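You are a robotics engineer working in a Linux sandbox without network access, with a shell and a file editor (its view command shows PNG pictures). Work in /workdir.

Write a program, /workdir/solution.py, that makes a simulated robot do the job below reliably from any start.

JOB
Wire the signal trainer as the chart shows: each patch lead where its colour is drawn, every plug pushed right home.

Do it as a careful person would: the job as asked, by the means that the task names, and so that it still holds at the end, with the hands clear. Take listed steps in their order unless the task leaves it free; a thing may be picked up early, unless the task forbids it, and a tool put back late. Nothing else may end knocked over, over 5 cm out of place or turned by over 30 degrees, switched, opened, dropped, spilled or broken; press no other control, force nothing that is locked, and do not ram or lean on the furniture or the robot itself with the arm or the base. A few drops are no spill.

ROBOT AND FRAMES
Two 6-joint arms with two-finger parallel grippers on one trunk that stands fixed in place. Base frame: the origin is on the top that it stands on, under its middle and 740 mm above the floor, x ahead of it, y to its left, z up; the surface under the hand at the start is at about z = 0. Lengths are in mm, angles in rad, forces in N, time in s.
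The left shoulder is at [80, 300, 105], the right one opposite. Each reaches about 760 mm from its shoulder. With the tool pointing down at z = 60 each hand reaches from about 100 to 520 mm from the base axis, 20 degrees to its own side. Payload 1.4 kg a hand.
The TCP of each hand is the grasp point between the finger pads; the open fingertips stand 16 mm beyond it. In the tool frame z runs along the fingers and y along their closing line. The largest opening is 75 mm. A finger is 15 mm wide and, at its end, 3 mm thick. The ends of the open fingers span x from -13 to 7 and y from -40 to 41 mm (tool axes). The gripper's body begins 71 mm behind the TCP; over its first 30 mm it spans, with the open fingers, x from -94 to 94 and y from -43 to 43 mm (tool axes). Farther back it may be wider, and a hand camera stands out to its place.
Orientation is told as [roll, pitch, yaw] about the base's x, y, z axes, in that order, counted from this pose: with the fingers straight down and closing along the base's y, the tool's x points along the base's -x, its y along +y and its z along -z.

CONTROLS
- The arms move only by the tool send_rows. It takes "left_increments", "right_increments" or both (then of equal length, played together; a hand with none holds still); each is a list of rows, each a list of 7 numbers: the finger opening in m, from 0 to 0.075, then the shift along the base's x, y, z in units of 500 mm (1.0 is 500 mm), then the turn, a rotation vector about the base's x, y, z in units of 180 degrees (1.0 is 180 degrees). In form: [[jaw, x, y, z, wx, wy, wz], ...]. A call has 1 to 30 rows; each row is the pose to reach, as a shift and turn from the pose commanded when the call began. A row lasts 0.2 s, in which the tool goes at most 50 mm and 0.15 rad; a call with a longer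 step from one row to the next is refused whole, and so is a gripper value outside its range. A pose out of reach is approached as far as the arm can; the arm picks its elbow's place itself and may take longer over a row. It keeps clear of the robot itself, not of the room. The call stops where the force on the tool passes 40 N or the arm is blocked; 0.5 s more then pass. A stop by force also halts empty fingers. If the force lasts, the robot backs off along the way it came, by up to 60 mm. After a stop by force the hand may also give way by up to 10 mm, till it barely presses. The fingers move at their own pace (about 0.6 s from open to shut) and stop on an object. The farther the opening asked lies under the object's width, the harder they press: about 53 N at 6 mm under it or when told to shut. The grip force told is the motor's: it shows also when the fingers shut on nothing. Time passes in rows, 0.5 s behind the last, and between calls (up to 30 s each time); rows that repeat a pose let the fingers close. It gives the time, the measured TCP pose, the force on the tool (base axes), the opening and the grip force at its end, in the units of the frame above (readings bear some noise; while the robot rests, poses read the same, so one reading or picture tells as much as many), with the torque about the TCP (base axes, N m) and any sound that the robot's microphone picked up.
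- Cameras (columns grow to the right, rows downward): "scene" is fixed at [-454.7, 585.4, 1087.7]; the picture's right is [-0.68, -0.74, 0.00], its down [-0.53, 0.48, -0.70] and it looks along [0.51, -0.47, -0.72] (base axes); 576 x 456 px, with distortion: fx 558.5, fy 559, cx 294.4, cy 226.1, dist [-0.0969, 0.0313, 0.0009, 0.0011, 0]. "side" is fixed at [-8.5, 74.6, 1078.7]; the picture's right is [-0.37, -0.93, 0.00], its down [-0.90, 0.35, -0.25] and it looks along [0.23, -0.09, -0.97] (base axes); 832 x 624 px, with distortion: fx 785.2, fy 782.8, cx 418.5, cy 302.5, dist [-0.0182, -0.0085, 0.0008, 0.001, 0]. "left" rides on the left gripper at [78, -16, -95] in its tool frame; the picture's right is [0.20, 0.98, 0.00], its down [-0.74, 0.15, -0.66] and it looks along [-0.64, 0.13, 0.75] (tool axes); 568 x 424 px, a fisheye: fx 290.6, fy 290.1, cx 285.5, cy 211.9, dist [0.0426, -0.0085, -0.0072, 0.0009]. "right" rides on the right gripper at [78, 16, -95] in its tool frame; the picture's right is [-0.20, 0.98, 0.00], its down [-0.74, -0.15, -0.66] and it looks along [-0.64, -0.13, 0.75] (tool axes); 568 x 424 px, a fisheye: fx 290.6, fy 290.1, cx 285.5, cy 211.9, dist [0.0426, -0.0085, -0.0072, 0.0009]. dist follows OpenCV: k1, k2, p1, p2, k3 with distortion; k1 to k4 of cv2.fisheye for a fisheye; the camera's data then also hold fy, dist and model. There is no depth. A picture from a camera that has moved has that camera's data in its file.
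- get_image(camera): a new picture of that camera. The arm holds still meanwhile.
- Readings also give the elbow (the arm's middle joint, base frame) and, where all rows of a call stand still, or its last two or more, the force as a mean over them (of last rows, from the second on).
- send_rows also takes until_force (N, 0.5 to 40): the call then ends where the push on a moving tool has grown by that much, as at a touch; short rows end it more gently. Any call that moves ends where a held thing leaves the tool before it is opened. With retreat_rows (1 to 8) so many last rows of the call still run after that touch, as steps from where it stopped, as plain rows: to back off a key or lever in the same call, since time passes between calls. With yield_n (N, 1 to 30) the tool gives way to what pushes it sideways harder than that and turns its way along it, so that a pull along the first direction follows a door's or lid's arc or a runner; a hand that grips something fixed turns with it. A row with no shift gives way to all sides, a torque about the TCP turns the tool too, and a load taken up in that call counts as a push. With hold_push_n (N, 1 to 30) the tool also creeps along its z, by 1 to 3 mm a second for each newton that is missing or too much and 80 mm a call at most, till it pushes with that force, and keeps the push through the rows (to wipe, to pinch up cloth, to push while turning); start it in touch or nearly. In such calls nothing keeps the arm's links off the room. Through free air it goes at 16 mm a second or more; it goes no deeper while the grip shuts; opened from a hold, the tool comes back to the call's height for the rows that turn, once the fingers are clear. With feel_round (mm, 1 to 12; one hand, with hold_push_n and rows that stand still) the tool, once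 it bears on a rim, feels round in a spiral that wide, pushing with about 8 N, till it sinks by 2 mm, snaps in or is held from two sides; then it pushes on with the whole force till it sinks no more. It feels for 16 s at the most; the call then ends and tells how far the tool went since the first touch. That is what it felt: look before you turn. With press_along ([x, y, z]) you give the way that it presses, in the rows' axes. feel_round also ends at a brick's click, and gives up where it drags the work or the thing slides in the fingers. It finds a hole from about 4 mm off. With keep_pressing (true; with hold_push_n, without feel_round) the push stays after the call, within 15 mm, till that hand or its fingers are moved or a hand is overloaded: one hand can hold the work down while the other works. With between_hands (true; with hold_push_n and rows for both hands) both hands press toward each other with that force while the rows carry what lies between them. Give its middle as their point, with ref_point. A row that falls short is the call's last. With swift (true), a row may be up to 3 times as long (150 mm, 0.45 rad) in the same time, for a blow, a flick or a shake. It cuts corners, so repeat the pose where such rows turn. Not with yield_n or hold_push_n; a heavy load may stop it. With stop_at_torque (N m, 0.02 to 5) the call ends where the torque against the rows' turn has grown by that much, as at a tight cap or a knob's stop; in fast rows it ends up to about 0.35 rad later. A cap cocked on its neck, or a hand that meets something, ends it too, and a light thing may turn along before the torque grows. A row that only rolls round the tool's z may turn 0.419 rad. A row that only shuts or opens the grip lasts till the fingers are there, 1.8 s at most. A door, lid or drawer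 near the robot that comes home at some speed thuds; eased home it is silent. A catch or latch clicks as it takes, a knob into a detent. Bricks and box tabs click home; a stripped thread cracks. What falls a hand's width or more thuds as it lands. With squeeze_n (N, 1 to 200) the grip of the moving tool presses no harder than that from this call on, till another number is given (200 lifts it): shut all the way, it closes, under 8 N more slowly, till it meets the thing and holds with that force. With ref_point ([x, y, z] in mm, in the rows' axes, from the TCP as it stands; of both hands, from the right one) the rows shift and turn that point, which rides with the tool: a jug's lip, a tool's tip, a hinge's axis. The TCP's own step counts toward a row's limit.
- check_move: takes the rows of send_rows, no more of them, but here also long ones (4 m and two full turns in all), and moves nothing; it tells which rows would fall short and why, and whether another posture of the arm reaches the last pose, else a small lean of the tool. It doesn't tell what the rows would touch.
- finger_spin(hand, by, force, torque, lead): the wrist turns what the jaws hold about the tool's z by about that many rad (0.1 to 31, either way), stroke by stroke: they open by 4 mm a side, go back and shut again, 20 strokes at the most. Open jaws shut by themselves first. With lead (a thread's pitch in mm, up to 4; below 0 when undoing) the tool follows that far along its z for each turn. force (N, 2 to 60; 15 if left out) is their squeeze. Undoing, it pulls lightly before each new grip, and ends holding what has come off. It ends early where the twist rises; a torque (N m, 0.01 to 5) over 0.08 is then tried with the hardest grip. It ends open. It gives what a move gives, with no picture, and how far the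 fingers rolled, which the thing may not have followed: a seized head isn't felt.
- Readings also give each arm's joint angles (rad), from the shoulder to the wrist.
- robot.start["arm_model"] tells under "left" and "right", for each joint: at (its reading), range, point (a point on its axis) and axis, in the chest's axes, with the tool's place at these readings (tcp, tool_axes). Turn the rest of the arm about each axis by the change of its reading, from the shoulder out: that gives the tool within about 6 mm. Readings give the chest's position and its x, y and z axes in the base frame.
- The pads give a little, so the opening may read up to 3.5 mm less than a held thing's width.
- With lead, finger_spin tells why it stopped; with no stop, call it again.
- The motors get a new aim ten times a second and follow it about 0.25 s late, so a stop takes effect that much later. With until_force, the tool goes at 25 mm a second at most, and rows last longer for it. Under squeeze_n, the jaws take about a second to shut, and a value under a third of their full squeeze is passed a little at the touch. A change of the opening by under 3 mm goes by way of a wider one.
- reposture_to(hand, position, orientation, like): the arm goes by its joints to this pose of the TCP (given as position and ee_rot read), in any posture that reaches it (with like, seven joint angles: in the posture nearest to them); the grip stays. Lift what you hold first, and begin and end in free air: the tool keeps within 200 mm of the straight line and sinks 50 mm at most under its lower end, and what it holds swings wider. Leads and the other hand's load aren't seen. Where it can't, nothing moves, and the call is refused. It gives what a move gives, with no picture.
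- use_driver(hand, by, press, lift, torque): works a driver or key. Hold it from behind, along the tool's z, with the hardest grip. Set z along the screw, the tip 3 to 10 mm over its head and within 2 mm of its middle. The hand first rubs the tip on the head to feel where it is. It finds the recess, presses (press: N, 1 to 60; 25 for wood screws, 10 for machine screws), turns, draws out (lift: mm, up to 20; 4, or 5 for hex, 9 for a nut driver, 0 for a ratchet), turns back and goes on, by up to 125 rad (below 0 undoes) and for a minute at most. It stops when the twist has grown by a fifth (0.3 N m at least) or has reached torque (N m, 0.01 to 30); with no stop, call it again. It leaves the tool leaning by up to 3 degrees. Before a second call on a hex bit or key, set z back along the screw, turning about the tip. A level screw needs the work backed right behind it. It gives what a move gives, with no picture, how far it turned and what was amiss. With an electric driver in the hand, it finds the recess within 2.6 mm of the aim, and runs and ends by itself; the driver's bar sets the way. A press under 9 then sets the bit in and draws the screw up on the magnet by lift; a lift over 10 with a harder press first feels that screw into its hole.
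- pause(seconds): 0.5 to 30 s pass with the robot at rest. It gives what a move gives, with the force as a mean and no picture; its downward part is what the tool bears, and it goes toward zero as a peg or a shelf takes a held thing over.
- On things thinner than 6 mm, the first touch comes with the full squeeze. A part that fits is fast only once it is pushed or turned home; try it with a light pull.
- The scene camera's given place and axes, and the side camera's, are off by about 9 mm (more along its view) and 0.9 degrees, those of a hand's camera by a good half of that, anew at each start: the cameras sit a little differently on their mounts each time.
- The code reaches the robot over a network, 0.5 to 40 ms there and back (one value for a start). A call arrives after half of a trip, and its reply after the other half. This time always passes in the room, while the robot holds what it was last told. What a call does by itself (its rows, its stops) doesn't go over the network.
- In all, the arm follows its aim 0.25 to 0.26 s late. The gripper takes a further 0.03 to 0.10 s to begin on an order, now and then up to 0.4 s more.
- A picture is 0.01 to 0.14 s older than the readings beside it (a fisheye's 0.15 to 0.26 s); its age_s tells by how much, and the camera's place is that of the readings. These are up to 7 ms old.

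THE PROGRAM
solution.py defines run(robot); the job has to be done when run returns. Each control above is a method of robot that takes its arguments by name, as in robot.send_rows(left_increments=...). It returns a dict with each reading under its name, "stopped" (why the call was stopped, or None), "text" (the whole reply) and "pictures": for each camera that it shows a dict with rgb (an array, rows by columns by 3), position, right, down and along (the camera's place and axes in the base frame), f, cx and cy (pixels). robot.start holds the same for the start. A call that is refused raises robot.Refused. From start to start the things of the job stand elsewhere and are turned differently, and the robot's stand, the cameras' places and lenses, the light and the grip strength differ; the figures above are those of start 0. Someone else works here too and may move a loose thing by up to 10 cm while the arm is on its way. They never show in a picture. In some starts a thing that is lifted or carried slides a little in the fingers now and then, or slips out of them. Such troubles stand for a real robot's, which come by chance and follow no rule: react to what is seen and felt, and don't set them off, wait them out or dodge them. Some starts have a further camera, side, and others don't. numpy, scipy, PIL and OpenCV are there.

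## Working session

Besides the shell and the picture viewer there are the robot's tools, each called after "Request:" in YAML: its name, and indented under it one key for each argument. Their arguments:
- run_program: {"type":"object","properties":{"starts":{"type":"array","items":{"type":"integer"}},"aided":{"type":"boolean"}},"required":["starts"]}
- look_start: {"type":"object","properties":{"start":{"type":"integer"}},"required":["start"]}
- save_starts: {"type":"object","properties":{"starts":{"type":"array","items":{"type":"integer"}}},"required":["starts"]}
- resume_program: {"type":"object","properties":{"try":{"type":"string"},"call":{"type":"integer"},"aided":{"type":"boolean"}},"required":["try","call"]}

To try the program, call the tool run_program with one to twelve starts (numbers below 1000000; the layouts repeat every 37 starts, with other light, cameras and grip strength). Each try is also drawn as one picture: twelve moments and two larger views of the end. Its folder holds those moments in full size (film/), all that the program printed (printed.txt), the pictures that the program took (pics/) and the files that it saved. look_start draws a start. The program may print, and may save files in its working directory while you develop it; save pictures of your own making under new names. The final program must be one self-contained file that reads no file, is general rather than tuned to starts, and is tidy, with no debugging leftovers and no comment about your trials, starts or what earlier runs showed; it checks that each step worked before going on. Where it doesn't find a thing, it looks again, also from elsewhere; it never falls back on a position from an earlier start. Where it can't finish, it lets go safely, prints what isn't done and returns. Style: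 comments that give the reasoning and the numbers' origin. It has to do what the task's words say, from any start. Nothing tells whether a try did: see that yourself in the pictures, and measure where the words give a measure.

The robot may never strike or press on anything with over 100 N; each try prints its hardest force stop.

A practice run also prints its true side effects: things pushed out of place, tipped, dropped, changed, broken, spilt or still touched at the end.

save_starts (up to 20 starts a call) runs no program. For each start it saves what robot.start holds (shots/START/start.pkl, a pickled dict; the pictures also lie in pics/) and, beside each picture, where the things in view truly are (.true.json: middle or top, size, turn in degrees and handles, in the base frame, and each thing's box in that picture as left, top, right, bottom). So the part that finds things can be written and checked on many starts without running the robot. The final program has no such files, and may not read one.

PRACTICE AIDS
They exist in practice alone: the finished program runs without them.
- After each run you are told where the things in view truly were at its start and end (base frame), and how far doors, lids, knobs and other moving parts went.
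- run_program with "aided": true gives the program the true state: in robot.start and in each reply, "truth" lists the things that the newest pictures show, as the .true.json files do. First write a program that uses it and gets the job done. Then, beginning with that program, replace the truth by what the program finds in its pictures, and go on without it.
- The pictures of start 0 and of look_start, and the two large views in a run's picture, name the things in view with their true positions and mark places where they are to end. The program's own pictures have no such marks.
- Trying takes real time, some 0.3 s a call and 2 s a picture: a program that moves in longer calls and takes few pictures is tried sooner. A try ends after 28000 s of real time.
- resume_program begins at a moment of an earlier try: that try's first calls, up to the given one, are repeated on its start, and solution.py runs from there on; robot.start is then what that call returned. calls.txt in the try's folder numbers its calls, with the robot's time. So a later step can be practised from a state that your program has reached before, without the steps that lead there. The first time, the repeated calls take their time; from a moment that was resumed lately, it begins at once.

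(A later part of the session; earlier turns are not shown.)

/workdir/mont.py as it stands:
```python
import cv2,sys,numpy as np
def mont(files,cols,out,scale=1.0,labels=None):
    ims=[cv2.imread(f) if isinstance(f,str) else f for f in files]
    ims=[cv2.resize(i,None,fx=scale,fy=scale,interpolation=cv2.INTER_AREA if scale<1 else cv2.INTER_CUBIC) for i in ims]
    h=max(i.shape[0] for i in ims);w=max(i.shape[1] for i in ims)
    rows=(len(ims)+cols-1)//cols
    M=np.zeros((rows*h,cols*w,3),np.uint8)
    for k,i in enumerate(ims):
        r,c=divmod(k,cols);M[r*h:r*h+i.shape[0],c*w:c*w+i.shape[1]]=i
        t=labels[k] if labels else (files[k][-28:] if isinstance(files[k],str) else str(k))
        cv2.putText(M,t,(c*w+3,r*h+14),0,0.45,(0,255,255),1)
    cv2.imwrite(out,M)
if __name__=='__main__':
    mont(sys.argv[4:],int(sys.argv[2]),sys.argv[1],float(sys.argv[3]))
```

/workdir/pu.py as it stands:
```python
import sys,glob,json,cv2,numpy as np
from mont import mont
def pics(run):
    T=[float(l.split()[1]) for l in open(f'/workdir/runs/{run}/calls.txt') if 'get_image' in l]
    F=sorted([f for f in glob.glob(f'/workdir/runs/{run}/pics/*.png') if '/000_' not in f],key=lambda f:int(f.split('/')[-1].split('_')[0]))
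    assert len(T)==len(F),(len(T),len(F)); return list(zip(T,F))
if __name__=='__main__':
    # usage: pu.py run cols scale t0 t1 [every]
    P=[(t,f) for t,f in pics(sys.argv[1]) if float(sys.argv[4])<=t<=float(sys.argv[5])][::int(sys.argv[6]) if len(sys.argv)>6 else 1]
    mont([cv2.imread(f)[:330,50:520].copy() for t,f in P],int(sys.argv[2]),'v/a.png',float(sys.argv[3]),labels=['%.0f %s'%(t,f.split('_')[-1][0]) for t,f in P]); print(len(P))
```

```bash
cd /workdir; cmp solution.py final_048.py && echo same; wc -l solution.py; ls -d */048* 048* 2>/dev/null | head -20; cat t98.py | head -70
```

```text
same
2554 solution.py
runs/048_start200
runs/048_start201
runs/048_start202
runs/048_start203
runs/048_start204
runs/048_start205
runs/048_start206
runs/048_start207
runs/048_start208
runs/048_start209
runs/048_start210
runs/048_start211
from rp import *
from mont import mont
def crops(run,i,span,n=5):
    R=Replay(run); out=[]
    for t,f in R.between(*span):
        v=R.placed(f)
        if v is None or not sample(v.sight,v.project(SOCKETS[i]+np.outer([0,26],UP))).all(): continue
        u=v.project(SOCKETS[i]+7*UP).astype(int); w=int(.15*290*200/norm(v.t-SOCKETS[i])*1.3)
        im=cv2.resize(cv2.getRectSubPix(v.rgb[...,::-1].copy(),(w,w),tuple(map(float,u))),(230,230),interpolation=cv2.INTER_CUBIC)
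        pl,_,ri=seat_of(seat_fit(v,all_layers(v),i,SK[i]),0.)
        out.append((pl,np.clip(im*1.4,0,255).astype(np.uint8),'%s %.0f r %.1f/%d'%(run[9:],t,ri,100*pl)))
    out=sorted(out,key=lambda o:-o[0])[:n]
    return out+[(0,np.zeros((230,230,3),np.uint8),'')]*(n-len(out))
if __name__=='__main__':
    from multiprocessing import Pool
    J=eval(sys.argv[1]); O=sum(Pool(2).starmap(crops,[(*j,6) for j in J]),[])
    mont([o[1] for o in O],6,'v/a.png',1.,labels=[o[2] for o in O])
```

```bash
cd /workdir; for s in 202 203 204 205 206 207 208 209 210 211; do echo "== $s"; grep -i -E "black" runs/048_start$s/printed.txt | head -8; tail -2 runs/048_start$s/printed.txt | cut -c1-200; done; ls runs/048_start202 | head; ls runs/048_start202/film
```

```text
== 202
   54 s  the chart shows red: 24 V to SENSOR +; yellow: OUT 1 to MOTOR +; blue: COM 1 to MOTOR -; green: IN 2 to SENSOR -; white: OUT 3 to LAMP +; black: COM 2 to LAMP -
 1346 s  taking a black plug for COM 2 with the right hand
 1427 s  the black plug is in COM 2
 1544 s  black lead: no loose black plug was found
 1578 s  laying the black lead out anew
 1655 s  the black plug is in COM 2
 1673 s  taking a black plug for LAMP - with the right hand
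 1744 s  the black plug is in LAMP -
 1973 s  examining the plugs
 2072 s  all leads are plugged in as the chart shows
== 203
  104 s  the chart shows red: 24 V to SENSOR +; yellow: OUT 1 to MOTOR +; blue: COM 1 to MOTOR -; green: IN 2 to SENSOR -; white: OUT 3 to LAMP +; black: COM 2 to LAMP -
 1034 s  taking a black plug for COM 2 with the right hand
 1078 s  the black plug is in COM 2
 1105 s  taking a black plug for LAMP - with the right hand
 1160 s  the black plug is in LAMP -
 1346 s  examining the plugs
 1452 s  all leads are plugged in as the chart shows
== 204
   63 s  the chart shows red: 24 V to SENSOR +; yellow: OUT 1 to MOTOR +; blue: COM 1 to MOTOR -; green: IN 2 to SENSOR -; white: OUT 3 to LAMP +; black: COM 2 to LAMP -
  788 s  taking a black plug for COM 2 with the right hand
  837 s  the black plug is in COM 2
  862 s  taking a black plug for LAMP - with the right hand
  922 s  the black plug is in LAMP -
 1816 s  examining the plugs
 1855 s  all leads are plugged in as the chart shows
== 205
   60 s  the chart shows red: 24 V to SENSOR +; yellow: OUT 1 to MOTOR +; blue: COM 1 to MOTOR -; green: IN 2 to SENSOR -; white: OUT 3 to LAMP +; black: COM 2 to LAMP -
 1587 s  taking a black plug for COM 2 with the right hand
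 1644 s  the black plug is in COM 2
 1692 s  laying a hemmed-in black plug in the open
 1724 s  taking a black plug for LAMP - with the right hand
 1774 s  the black plug is in LAMP -
 2198 s  turning the black plug in COM 2, whose cable lies on OUT 3
 2376 s  examining the plugs
 2519 s  all leads are plugged in as the chart shows
== 206
  113 s  the chart shows red: 24 V to SENSOR +; yellow: OUT 1 to MOTOR +; blue: COM 1 to MOTOR -; green: IN 2 to SENSOR -; white: OUT 3 to LAMP +; black: COM 2 to LAMP -
  895 s  taking a black plug for COM 2 with the right hand
  965 s  the black plug is in COM 2
 1034 s  taking a black plug for LAMP - with the right hand
 1255 s  the black plug is in LAMP -
 1698 s  the right hand is caught
 1803 s  all leads are plugged in as the chart shows
== 207
  120 s  the chart shows red: 24 V to SENSOR +; yellow: OUT 1 to MOTOR +; blue: COM 1 to MOTOR -; green: IN 2 to SENSOR -; white: OUT 3 to LAMP +; black: COM 2 to LAMP -
 1212 s  taking a black plug for COM 2 with the right hand
 1260 s  the black plug is in COM 2
 1281 s  taking a black plug for LAMP - with the right hand
 1340 s  the black plug is in LAMP -
 1787 s  examining the plugs
 1797 s  all leads are plugged in as the chart shows
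== 208
  104 s  the chart shows red: 24 V to SENSOR +; yellow: OUT 1 to MOTOR +; blue: COM 1 to MOTOR -; green: IN 2 to SENSOR -; white: OUT 3 to LAMP +; black: COM 2 to LAMP -
 1030 s  taking a black plug for COM 2 with the right hand
 1086 s  the black plug is in COM 2
 1110 s  taking a black plug for LAMP - with the right hand
 1175 s  the black plug is in LAMP -
 1351 s  examining the plugs
 1499 s  all leads are plugged in as the chart shows
== 209
   66 s  the chart shows red: 24 V to SENSOR +; yellow: OUT 1 to MOTOR +; blue: COM 1 to MOTOR -; green: IN 2 to SENSOR -; white: OUT 3 to LAMP +; black: COM 2 to LAMP -
  770 s  taking a black plug for COM 2 with the right hand
  817 s  the black plug is in COM 2
  896 s  black lead: no loose black plug was found
  918 s  laying the black lead out anew
  983 s  the black plug is in COM 2
 1005 s  taking a black plug for LAMP - with the right hand
 1070 s  the black plug is in LAMP -
 1307 s  examining the plugs
 1439 s  all leads are plugged in as the chart shows
== 210
   52 s  the chart shows red: 24 V to SENSOR +; yellow: OUT 1 to MOTOR +; blue: COM 1 to MOTOR -; green: IN 2 to SENSOR -; white: OUT 3 to LAMP +; black: COM 2 to LAMP -
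  664 s  laying a hemmed-in black plug in the open
  691 s  taking a black plug for LAMP - with the right hand
  740 s  the black plug is in LAMP -
  780 s  taking a black plug for COM 2 with the right hand
  806 s  black lead: the plug was not gripped by its sides
  836 s  taking a black plug for COM 2 with the right hand
  841 s  black lead: the fingers came down on something
 1530 s  examining the plugs
 1618 s  all leads are plugged in as the chart shows
== 211
   66 s  the chart shows red: 24 V to SENSOR +; yellow: OUT 1 to MOTOR +; blue: COM 1 to MOTOR -; green: IN 2 to SENSOR -; white: OUT 3 to LAMP +; black: COM 2 to LAMP -
  774 s  taking a black plug for COM 2 with the right hand
  844 s  the black plug is in COM 2
  869 s  taking a black plug for LAMP - with the right hand
  924 s  the black plug is in LAMP -
 1096 s  examining the plugs
 1204 s  all leads are plugged in as the chart shows
calls.txt
film
film.png
pics
printed.txt
solution.py
00_0s.png
01_50s.png
02_115s.png
03_207s.png
04_323s.png
05_494s.png
06_712s.png
07_879s.png
08_1083s.png
09_1405s.png
10_1735s.png
11_2072s.png
```

```bash
cd /workdir; cat rp.py | head -80; cat runs/048_start202/printed.txt | cut -c1-220 | head -60
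```

```text
from dev import *
import sys,json,re
from pu import pics
W0=load_ck(sorted(glob.glob('/workdir/runs/046_start78/ck_*'))[0])
WIRING={'red':(0,10),'yellow':(3,8),'blue':(6,9),'green':(2,11),'white':(5,12),'black':(7,13)}
SK={i:c for c,s in WIRING.items() for i in s}
def pic(f):
    d=json.load(open(f[:-4]+'.json')); d['rgb']=cv2.imread(f)[...,::-1].copy(); return d
class Replay:
    def __init__(s,run):
        s.run=run; s.P=pics(run); d=f'/workdir/runs/{run}/pics/'
        V=[View(pic(f)) for f in glob.glob(d+'000_s*.png')]
        _,x,y,s.yaw=max(search_panel(v,(120,640,-760,560),2.,np.arange(-40,41,1.5)*DEG) for v in V); s.t=vec(x,y,0)
        s.arms={a.hand:copy.copy(a) for a in W0.arms}
        for h,a in s.arms.items():
            a.white=np.ones(3); T=[v for v in (s.placed(f) for t,f in [p for p in s.P if h in p[1] and p[0]<130][:4]) if v]
            if T: a.white=panel_white(T)
    def view(s,f,width=SHUT):
        v=View(pic(f)); v.arm=s.arms['left' if 'left' in f else 'right']; v.width=width; v.sight=open_sight(v); return v
    def placed(s,f,width=SHUT):
        v=s.view(f,width).within(s.t,turn(2,s.yaw)); P=W0.print
        a=P.register(P.search(v,40))
        if a is None:
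            f=find_collars(v,40)
            if len(f)>5: a=P.register(resect(v,SOCKETS[list(f)],np.array(list(f.values())),.7))
        return a and (P.register(a) or a)
    def between(s,t0,t1): return [(t,f) for t,f in s.P if t0<=t<=t1]
    def exams(s):
        L=[(float(l.split()[0]),l) for l in open(f'/workdir/runs/{s.run}/printed.txt') if re.match(r' *\d+ s ',l)]
        return [(a[0],b[0]+.6) for a,b in zip(L,L[1:]) if 'examining' in a[1]]
if __name__=='__main__':
    R=Replay(sys.argv[1]); socks=eval(sys.argv[2])
    for t0,t1 in R.exams() if len(sys.argv)<4 else [eval(sys.argv[3])]:
        print('exam',t0,t1)
        for t,f in R.between(t0,t1):
            v=R.placed(f)
            if v is None: print(t,'-'); continue
            L=all_layers(v); out=[]
            for i in socks:
                pl,tw,ri=seat_of(seat_fit(v,L,i,SK[i]),0.); fc=foot_cables(v,L,i,SK[i])
                free=sample(v.sight,v.project(SOCKETS[i]+np.outer([0,26],UP))).all()
                out.append('%d: rise %.1f/%d st %s cab %s'%(i,ri,100*pl,'%.2f'%standing(v,L[SK[i]],i) if free else '-',np.round(fc[0].max(1),1)))
            print('%.0f'%t,'el %.0f'%(np.arcsin(unit(v.t-SOCKETS[socks[0]])[2])/DEG),' | '.join(out),sorted(collar_centres(v,2)))
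   54 s  the chart shows red: 24 V to SENSOR +; yellow: OUT 1 to MOTOR +; blue: COM 1 to MOTOR -; green: IN 2 to SENSOR -; white: OUT 3 to LAMP +; black: COM 2 to LAMP -
   79 s  taking a green plug for SENSOR - with the right hand
  128 s  the green plug is in SENSOR -
  155 s  taking a green plug for IN 2 with the right hand
  179 s  green lead: the plug was not gripped by its sides
  207 s  laying a hemmed-in green plug in the open
  231 s  the right hand is caught
  232 s  green lead: the right arm was held up on its way
  368 s  green lead: no loose green plug was found
  391 s  laying the green lead out anew
  445 s  the green plug is in SENSOR -
  484 s  taking a green plug for IN 2 with the right hand
  526 s  green lead: the plug slipped from the fingers
  568 s  taking a green plug for IN 2 with the right hand
  669 s  the green plug is in IN 2
  686 s  taking a yellow plug for MOTOR + with the right hand
  741 s  the yellow plug is in MOTOR +
  764 s  taking a yellow plug for OUT 1 with the right hand
  819 s  the yellow plug is in OUT 1
  840 s  taking a red plug for 24 V with the right hand
  926 s  sweeping the socket clear
  974 s  the red plug is in 24 V
  994 s  taking a red plug for SENSOR + with the right hand
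 1080 s  the red plug is in SENSOR +
 1099 s  taking a blue plug for MOTOR - with the right hand
 1155 s  the blue plug is in MOTOR -
 1180 s  taking a blue plug for COM 1 with the right hand
 1315 s  the blue plug is in COM 1
 1346 s  taking a black plug for COM 2 with the right hand
 1427 s  the black plug is in COM 2
 1544 s  black lead: no loose black plug was found
 1578 s  laying the black lead out anew
 1655 s  the black plug is in COM 2
 1673 s  taking a black plug for LAMP - with the right hand
 1744 s  the black plug is in LAMP -
 1758 s  taking a white plug for LAMP + with the right hand
 1855 s  the white plug is in LAMP +
 1910 s  taking a white plug for OUT 3 with the right hand
 1970 s  the white plug is in OUT 3
 1973 s  examining the plugs
 2072 s  all leads are plugged in as the chart shows
```

```bash
cd /workdir; for s in 202 203 204 205 206 207 208 209 210 211; do echo "== $s"; grep -E "^ *[0-9]+ s " runs/048_start$s/printed.txt | grep -n -E "examin|all leads|re-?seat|proud|stands|black plug is in|anew|again" | tail -8 | cut -c1-150; done; nproc
```

```text
== 202
10:  391 s  laying the green lead out anew
30: 1427 s  the black plug is in COM 2
32: 1578 s  laying the black lead out anew
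33: 1655 s  the black plug is in COM 2
35: 1744 s  the black plug is in LAMP -
40: 1973 s  examining the plugs
41: 2072 s  all leads are plugged in as the chart shows
== 203
23: 1078 s  the black plug is in COM 2
25: 1160 s  the black plug is in LAMP -
30: 1346 s  examining the plugs
31: 1452 s  all leads are plugged in as the chart shows
== 204
26: 1078 s  examining the plugs
27: 1199 s  the plug in 24 V stands proud; seating it anew
31: 1331 s  the plug in OUT 3 stands proud; seating it anew
33: 1370 s  the plug has snapped in but stands proud
41: 1622 s  examining the plugs
43: 1767 s  the plug in 24 V stands proud; seating it anew
46: 1816 s  examining the plugs
47: 1855 s  all leads are plugged in as the chart shows
== 205
19:  730 s  laying the yellow lead out anew
24: 1014 s  the plug has snapped in but stands proud
26: 1050 s  the plug has snapped in but stands proud
43: 1644 s  the black plug is in COM 2
46: 1774 s  the black plug is in LAMP -
58: 2376 s  examining the plugs
59: 2519 s  all leads are plugged in as the chart shows
== 206
21:  965 s  the black plug is in COM 2
25: 1255 s  the black plug is in LAMP -
38: 1629 s  examining the plugs
40: 1803 s  all leads are plugged in as the chart shows
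== 207
16:  732 s  the plug has snapped in but stands proud
26: 1148 s  the plug has snapped in but stands proud
30: 1260 s  the black plug is in COM 2
32: 1340 s  the black plug is in LAMP -
37: 1594 s  examining the plugs
38: 1732 s  the plug in MOTOR + stands proud; seating it anew
41: 1787 s  examining the plugs
42: 1797 s  all leads are plugged in as the chart shows
== 208
45: 1086 s  the black plug is in COM 2
47: 1175 s  the black plug is in LAMP -
52: 1351 s  examining the plugs
53: 1499 s  all leads are plugged in as the chart shows
== 209
22:  817 s  the black plug is in COM 2
24:  918 s  laying the black lead out anew
25:  983 s  the black plug is in COM 2
27: 1070 s  the black plug is in LAMP -
36: 1307 s  examining the plugs
37: 1439 s  all leads are plugged in as the chart shows
== 210
20:  740 s  the black plug is in LAMP -
27: 1032 s  the black plug is in COM 2
37: 1530 s  examining the plugs
38: 1618 s  all leads are plugged in as the chart shows
== 211
20:  844 s  the black plug is in COM 2
22:  924 s  the black plug is in LAMP -
27: 1096 s  examining the plugs
28: 1204 s  all leads are plugged in as the chart shows
2
```

```bash
cd /workdir; time python3 t98.py "[('048_start202',7,(1973,2073)),('048_start202',13,(1973,2073)),('048_start203',7,(1346,1453)),('048_start203',13,(1346,1453)),('048_start204',7,(1078,1856)),('048_start204',13,(1078,1856))]" && cp v/a.png v/black_a.png; python3 t98.py "[('048_start205',7,(2376,2520)),('048_start205',13,(2376,2520)),('048_start206',7,(1629,1804)),('048_start206',13,(1629,1804)),('048_start207',7,(1594,1798)),('048_start207',13,(1594,1798))]" && cp v/a.png v/black_b.png;  python3 t98.py "[('048_start208',7,(1351,1500)),('048_start208',13,(1351,1500)),('048_start209',7,(1307,1440)),('048_start209',13,(1307,1440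)),('048_start210',7,(1530,1619)),('048_start210',13,(1530,1619)),('048_start211',7,(1096,1205)),('048_start211',13,(1096,1205))]" && cp v/a.png v/black_c.png
```

```text
real	1m35.289s
user	2m54.557s
sys	0m11.522s
```

View /workdir/v/black_a.png

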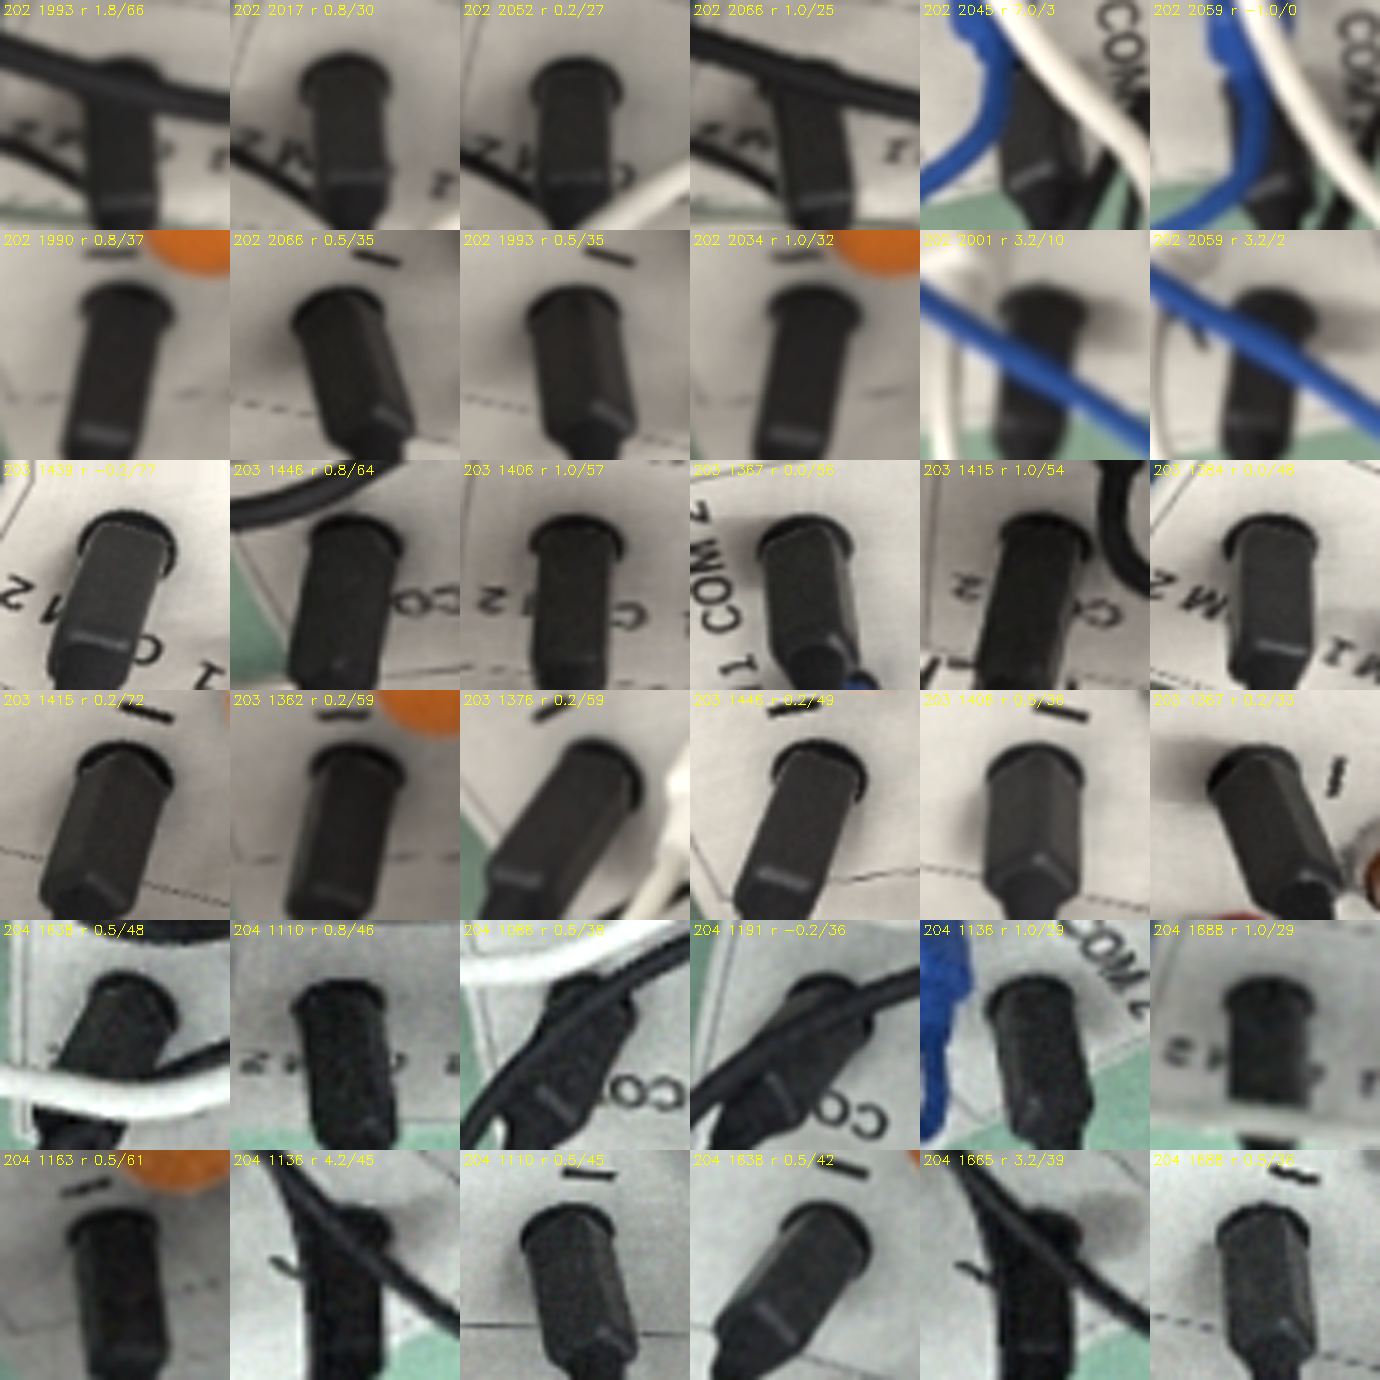

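View /workdir/v/black_b.png

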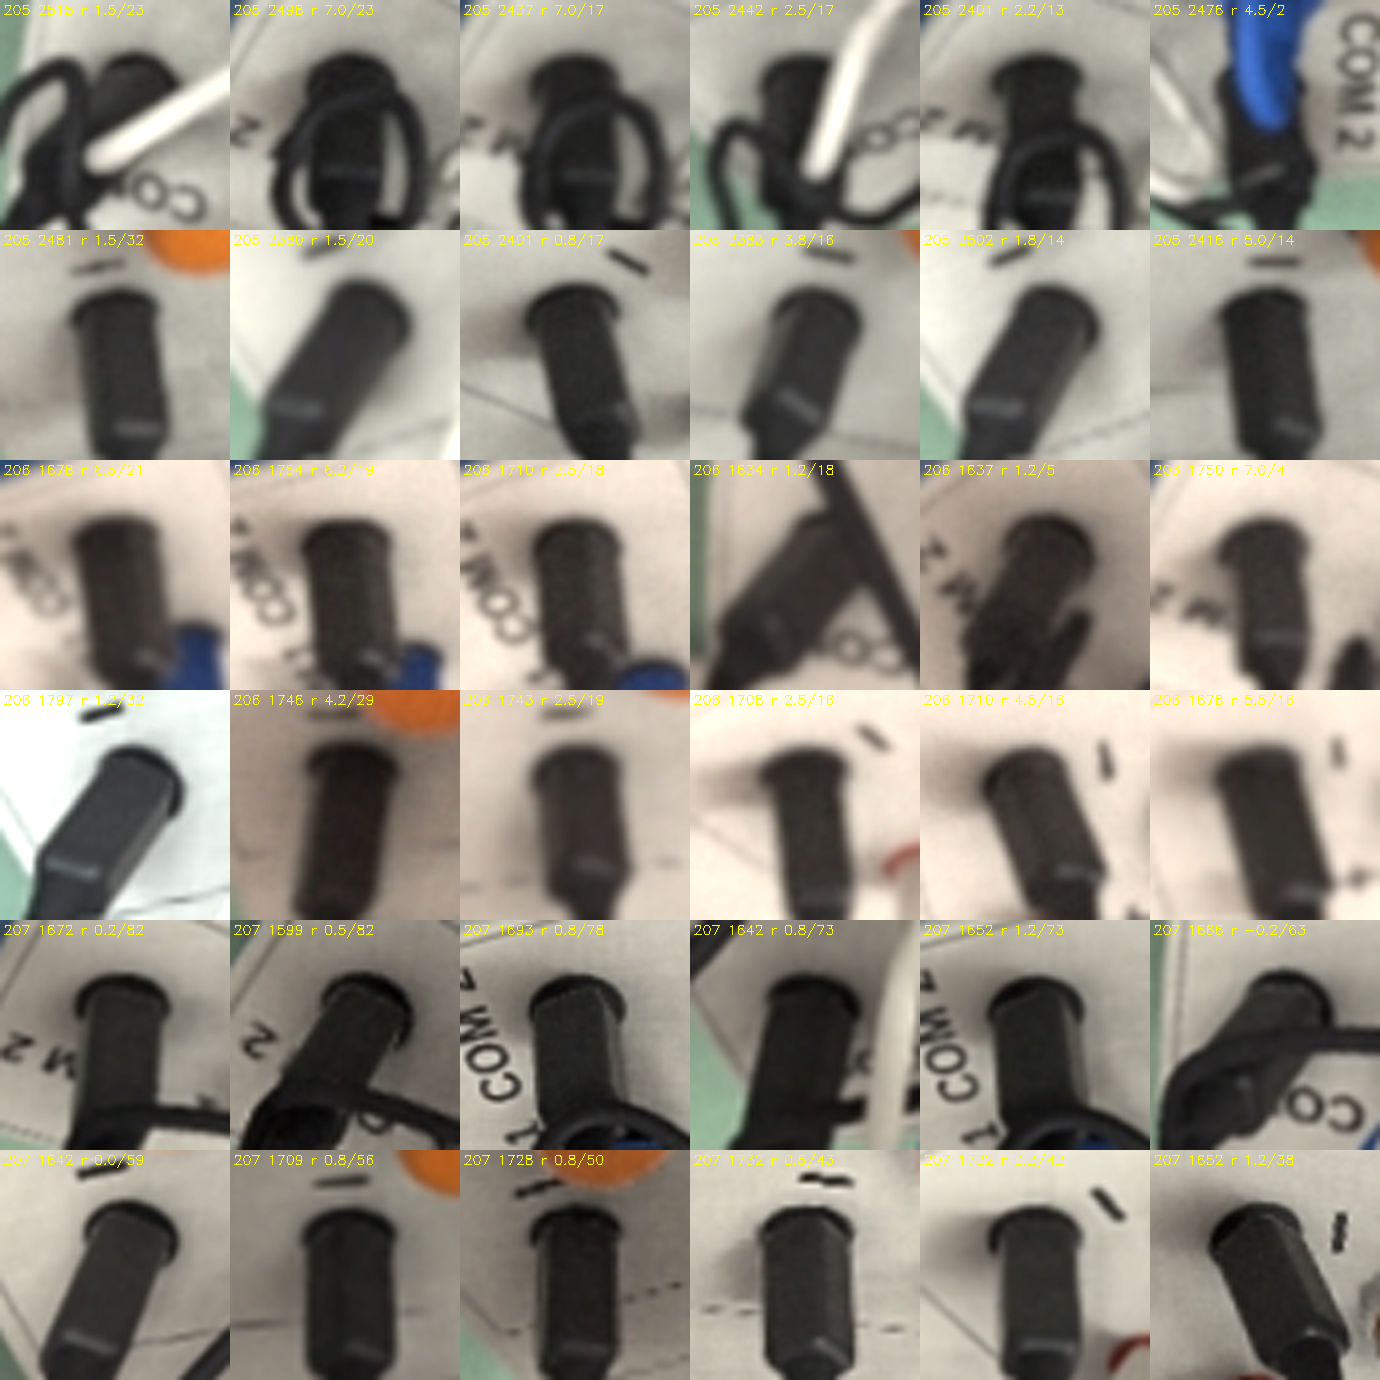

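View /workdir/v/black_c.png

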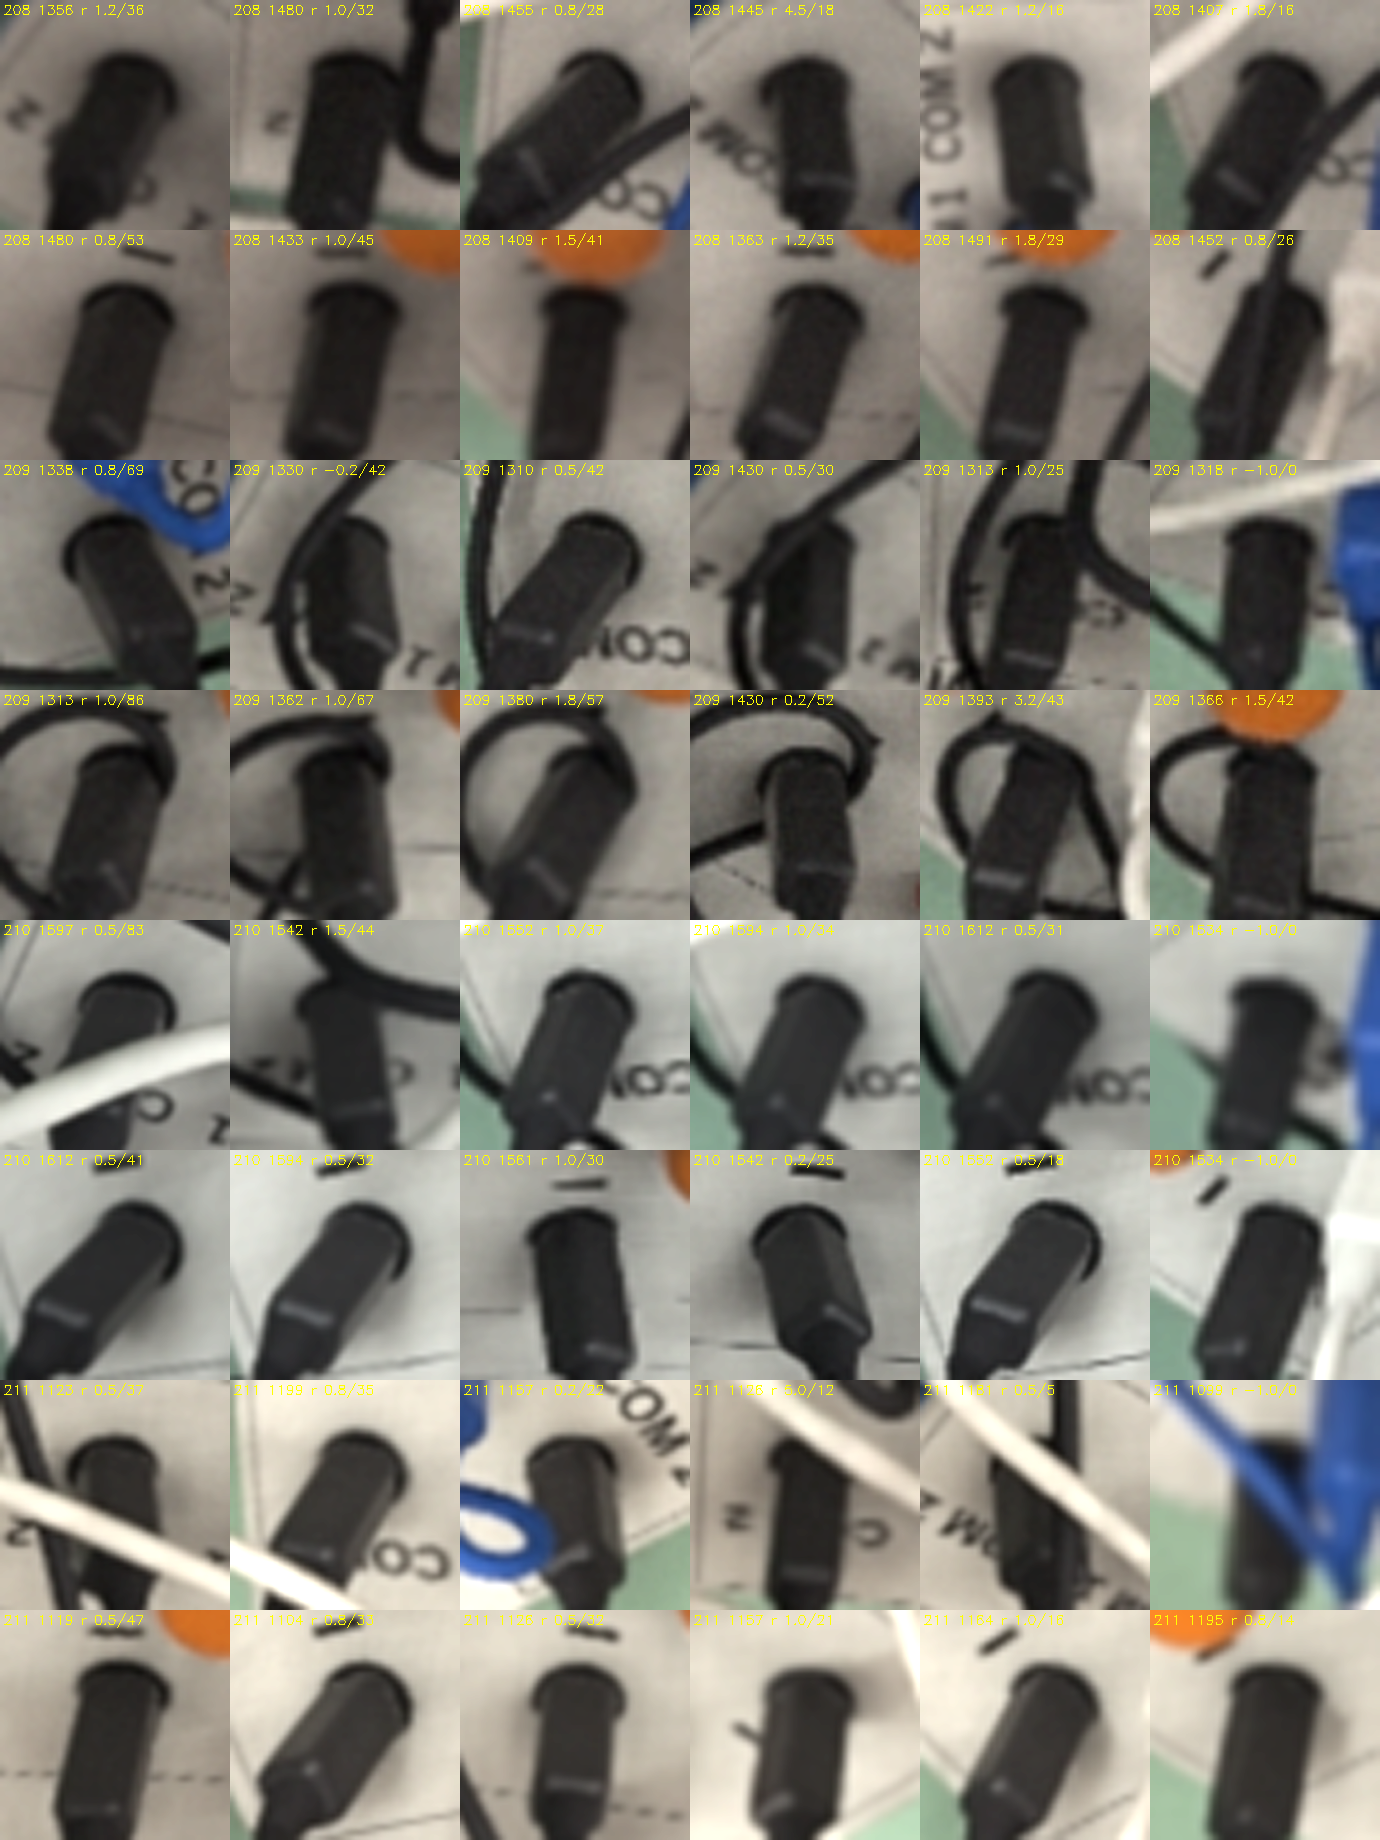

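```bash
cd /workdir; grep -n -E "^(PLUG|BODY|PIN|COLLAR|GRIP|SEAT|HALF|SHOULDER|RELIEF)[A-Z_, ]* *=" solution.py | head -30; grep -n "def seat_fit" -A48 solution.py | head -90; grep -n "^SOCKETS" -B3 -A6 solution.py | head -30
```

```text
421:COLLARS = 'rggyyykkrkrkrk'
422:COLLAR_RADIUS = 7.1
424:COLLAR_TINTS = {'r': (.13, .7, .7), 'g': (.72, .36, .6), 'y': (.02, .2, .98), 'k': (.58, .58, .58)}
590:HALF_BODY = np.array([13., 6., 6.])
768:COLLAR_HEIGHT = 1.3
837:PIN = TIP - HALF_BODY[0]
840:GRIP_BACK = 5.                      # gripped so far behind its middle, a plug ends well between the pads
772:def seat_fit(view, layers, socket, colour):
773-    """How plainly a plug's lower edge shows over the socket's collar, for each twist and rise.
774-
775-    The view is told in the trainer's frame, with the layers of all colours. Whatever its colour,
776-    the collar is darker than the plug, in whose shadow it lies. From 28 to 55 degrees above the
777-    panel, this tells the rise to 0.5 mm; other views count for nothing.
778-    """
779-    others = [layers[c][..., 0] for c in BRIGHT if c != colour and c[0] != COLLARS[socket]]
780-    layers = np.dstack([layers[colour][..., :2], (1 - np.max(others, 0)) * view.sight])
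781-    ray = unit(SOCKETS[socket] - view.t)
782-    face = (TWISTS[:, None] + np.arange(4) * np.pi / 2)[:, None, :, None]
783-    out, along = heading(face), heading(face + np.pi / 2)
784-    below = unit(np.cross(along, ray))
785-    below *= np.sign((below * (out - UP)).sum(-1, keepdims=True))
786-    edge = (SOCKETS[socket] + (6 - ROUNDING) * out + np.linspace(-3.6, 3.6, 7)[:, None] * along + ROUNDING * below
787-            + (COLLAR_HEIGHT + ROUNDING + RISES)[:, None, None, None] * UP)
788-    below = below * max(.6, 1.2 * norm(SOCKETS[socket] - view.t) / view.focal[0])
789-    body, inside, outside = (sample(layers, view.project(p)) for p in (edge + 4 * UP, edge - below, edge + below))
790-    weight = ramp(-out @ unit(ray * [1, 1, 0]), .3, 1) * body[..., 0] * outside[..., 2]
791-    telling = ramp(abs(np.arcsin(-ray[2]) - 41 * DEG), 18 * DEG, 12 * DEG) * (norm(SOCKETS[socket] - view.t) < 280)
792-    return (np.tanh(np.maximum(inside - outside, 0)[..., 1]) * weight).mean(-1).sum(-1) * telling
793-
794-
795-def foot_cables(view, layers, socket, colour):
796-    """Whether a cable shows, and whether it would, for each bright colour and point round a plug's foot.
797-
798-    An arch may cross such a point in one view, but only a cable that lies there does so in all.
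799-    """
800-    ring = SOCKETS[socket] + 8.5 * heading(np.arange(24) * np.pi / 12) + 2.5 * UP
801-    along = np.arange(-10, 50, 1.5)[:, None]
802-    line = ring + along[..., None] * unit(view.t - ring) - SOCKETS[socket]
803-    in_plug = (norm(line[..., :2]) < np.where(line[..., 2] < 30, 8.3, 4)) & (line[..., 2] > -.5) & (line[..., 2] < 40)
804-    hidden, backed = (in_plug & (along > 0)).any(0), (in_plug & (along <= 0)).any(0)
805-    uv = view.project(ring)
806-    covers = np.array([ramp(sample(layers[c], uv)[..., 0], .15, .6) for c in BRIGHT])
807-    alike = np.array([[c == colour or c[0] == COLLARS[socket]] for c in BRIGHT])
808-    telling = (~hidden & ~(backed & alike) & ((covers.max(0) < .5) | (covers > .5))
809-               & (sample(view.sight, uv) > 0) & (norm(view.t - SOCKETS[socket]) < 300))
810-    return np.array([covers * telling, telling])
811-
812-
813-def standing(view, layers, socket):
814-    """How plainly a plug stands in a socket: over 0.7 in a free view, but less if it is hidden or shaded."""
815-    heights = np.array([[0, 2, 4], [16, 20, 24]])       # at its foot and at its head
816-    points = SOCKETS[socket] + heights[..., None, None] * UP + 3 * heading(np.arange(6) * np.pi / 3)
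817-    return sample(layers, view.project(points))[..., 0].mean((1, 2)).min()
818-
819-
820-def open_collar(view, socket):
413-TOP = 51.
414-CASE = np.array([[-129., -143.5, 0.], [38.5, 143.5, TOP]])
415-MIDDLE = np.r_[CASE.mean(0)[:2], TOP]
416:SOCKETS = np.array([[0, 122.5 - 35 * i, TOP] for i in range(8)]
417-                   + [[-66.9, y, TOP] for y in (114, 76, 19, -19, -76, -114)])
418-LABELS = ['24 V', 'IN 1', 'IN 2', 'OUT 1', 'OUT 2', 'OUT 3', 'COM 1', 'COM 2',
419-          'MOTOR +', 'MOTOR -', 'SENSOR +', 'SENSOR -', 'LAMP +', 'LAMP -']
420-KNOBS = np.array([[-100., 95.], [-100., 0.], [-100., -95.]])    # motor, sensor and lamp, 25 mm high
421-COLLARS = 'rggyyykkrkrkrk'
422-COLLAR_RADIUS = 7.1
```

```bash
cd /workdir; grep -E "^ *[0-9]+ s " runs/048_start206/printed.txt | sed -n 18,42p | cut -c1-150; echo; grep -E "^ *[0-9]+ s " runs/048_start205/printed.txt | sed -n 40,60p | cut -c1-150
```

```text
  811 s  taking a blue plug for COM 1 with the left hand
  871 s  the blue plug is in COM 1
  895 s  taking a black plug for COM 2 with the right hand
  965 s  the black plug is in COM 2
 1034 s  taking a black plug for LAMP - with the right hand
 1128 s  sweeping the socket clear
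 1206 s  sweeping the socket clear
 1255 s  the black plug is in LAMP -
 1316 s  taking a white plug for LAMP + with the right hand
 1320 s  white lead: the fingers came down on something
 1369 s  taking a white plug for LAMP + with the right hand
 1372 s  white lead: the fingers came down on something
 1392 s  laying a hemmed-in white plug in the open
 1422 s  taking a white plug for LAMP + with the right hand
 1478 s  the white plug is in LAMP +
 1497 s  laying a hemmed-in white plug in the open
 1510 s  white lead: the fingers came down on something
 1540 s  laying a hemmed-in white plug in the open
 1570 s  taking a white plug for OUT 3 with the right hand
 1626 s  the white plug is in OUT 3
 1629 s  examining the plugs
 1698 s  the right hand is caught
 1803 s  all leads are plugged in as the chart shows

 1521 s  taking a blue plug for COM 1 with the right hand
 1575 s  the blue plug is in COM 1
 1587 s  taking a black plug for COM 2 with the right hand
 1644 s  the black plug is in COM 2
 1692 s  laying a hemmed-in black plug in the open
 1724 s  taking a black plug for LAMP - with the right hand
 1774 s  the black plug is in LAMP -
 1785 s  laying a hemmed-in white plug in the open
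 1833 s  taking a white plug for LAMP + with the right hand
 1884 s  the white plug is in LAMP +
 1912 s  taking a white plug for OUT 3 with the right hand
 1985 s  sweeping the socket clear
 2036 s  sweeping the socket clear
 2106 s  sweeping the socket clear
 2153 s  white lead: the plug did not go into socket OUT 3
 2198 s  turning the black plug in COM 2, whose cable lies on OUT 3
 2269 s  taking a white plug for OUT 3 with the right hand
 2373 s  the white plug is in OUT 3
 2376 s  examining the plugs
 2519 s  all leads are plugged in as the chart shows
```

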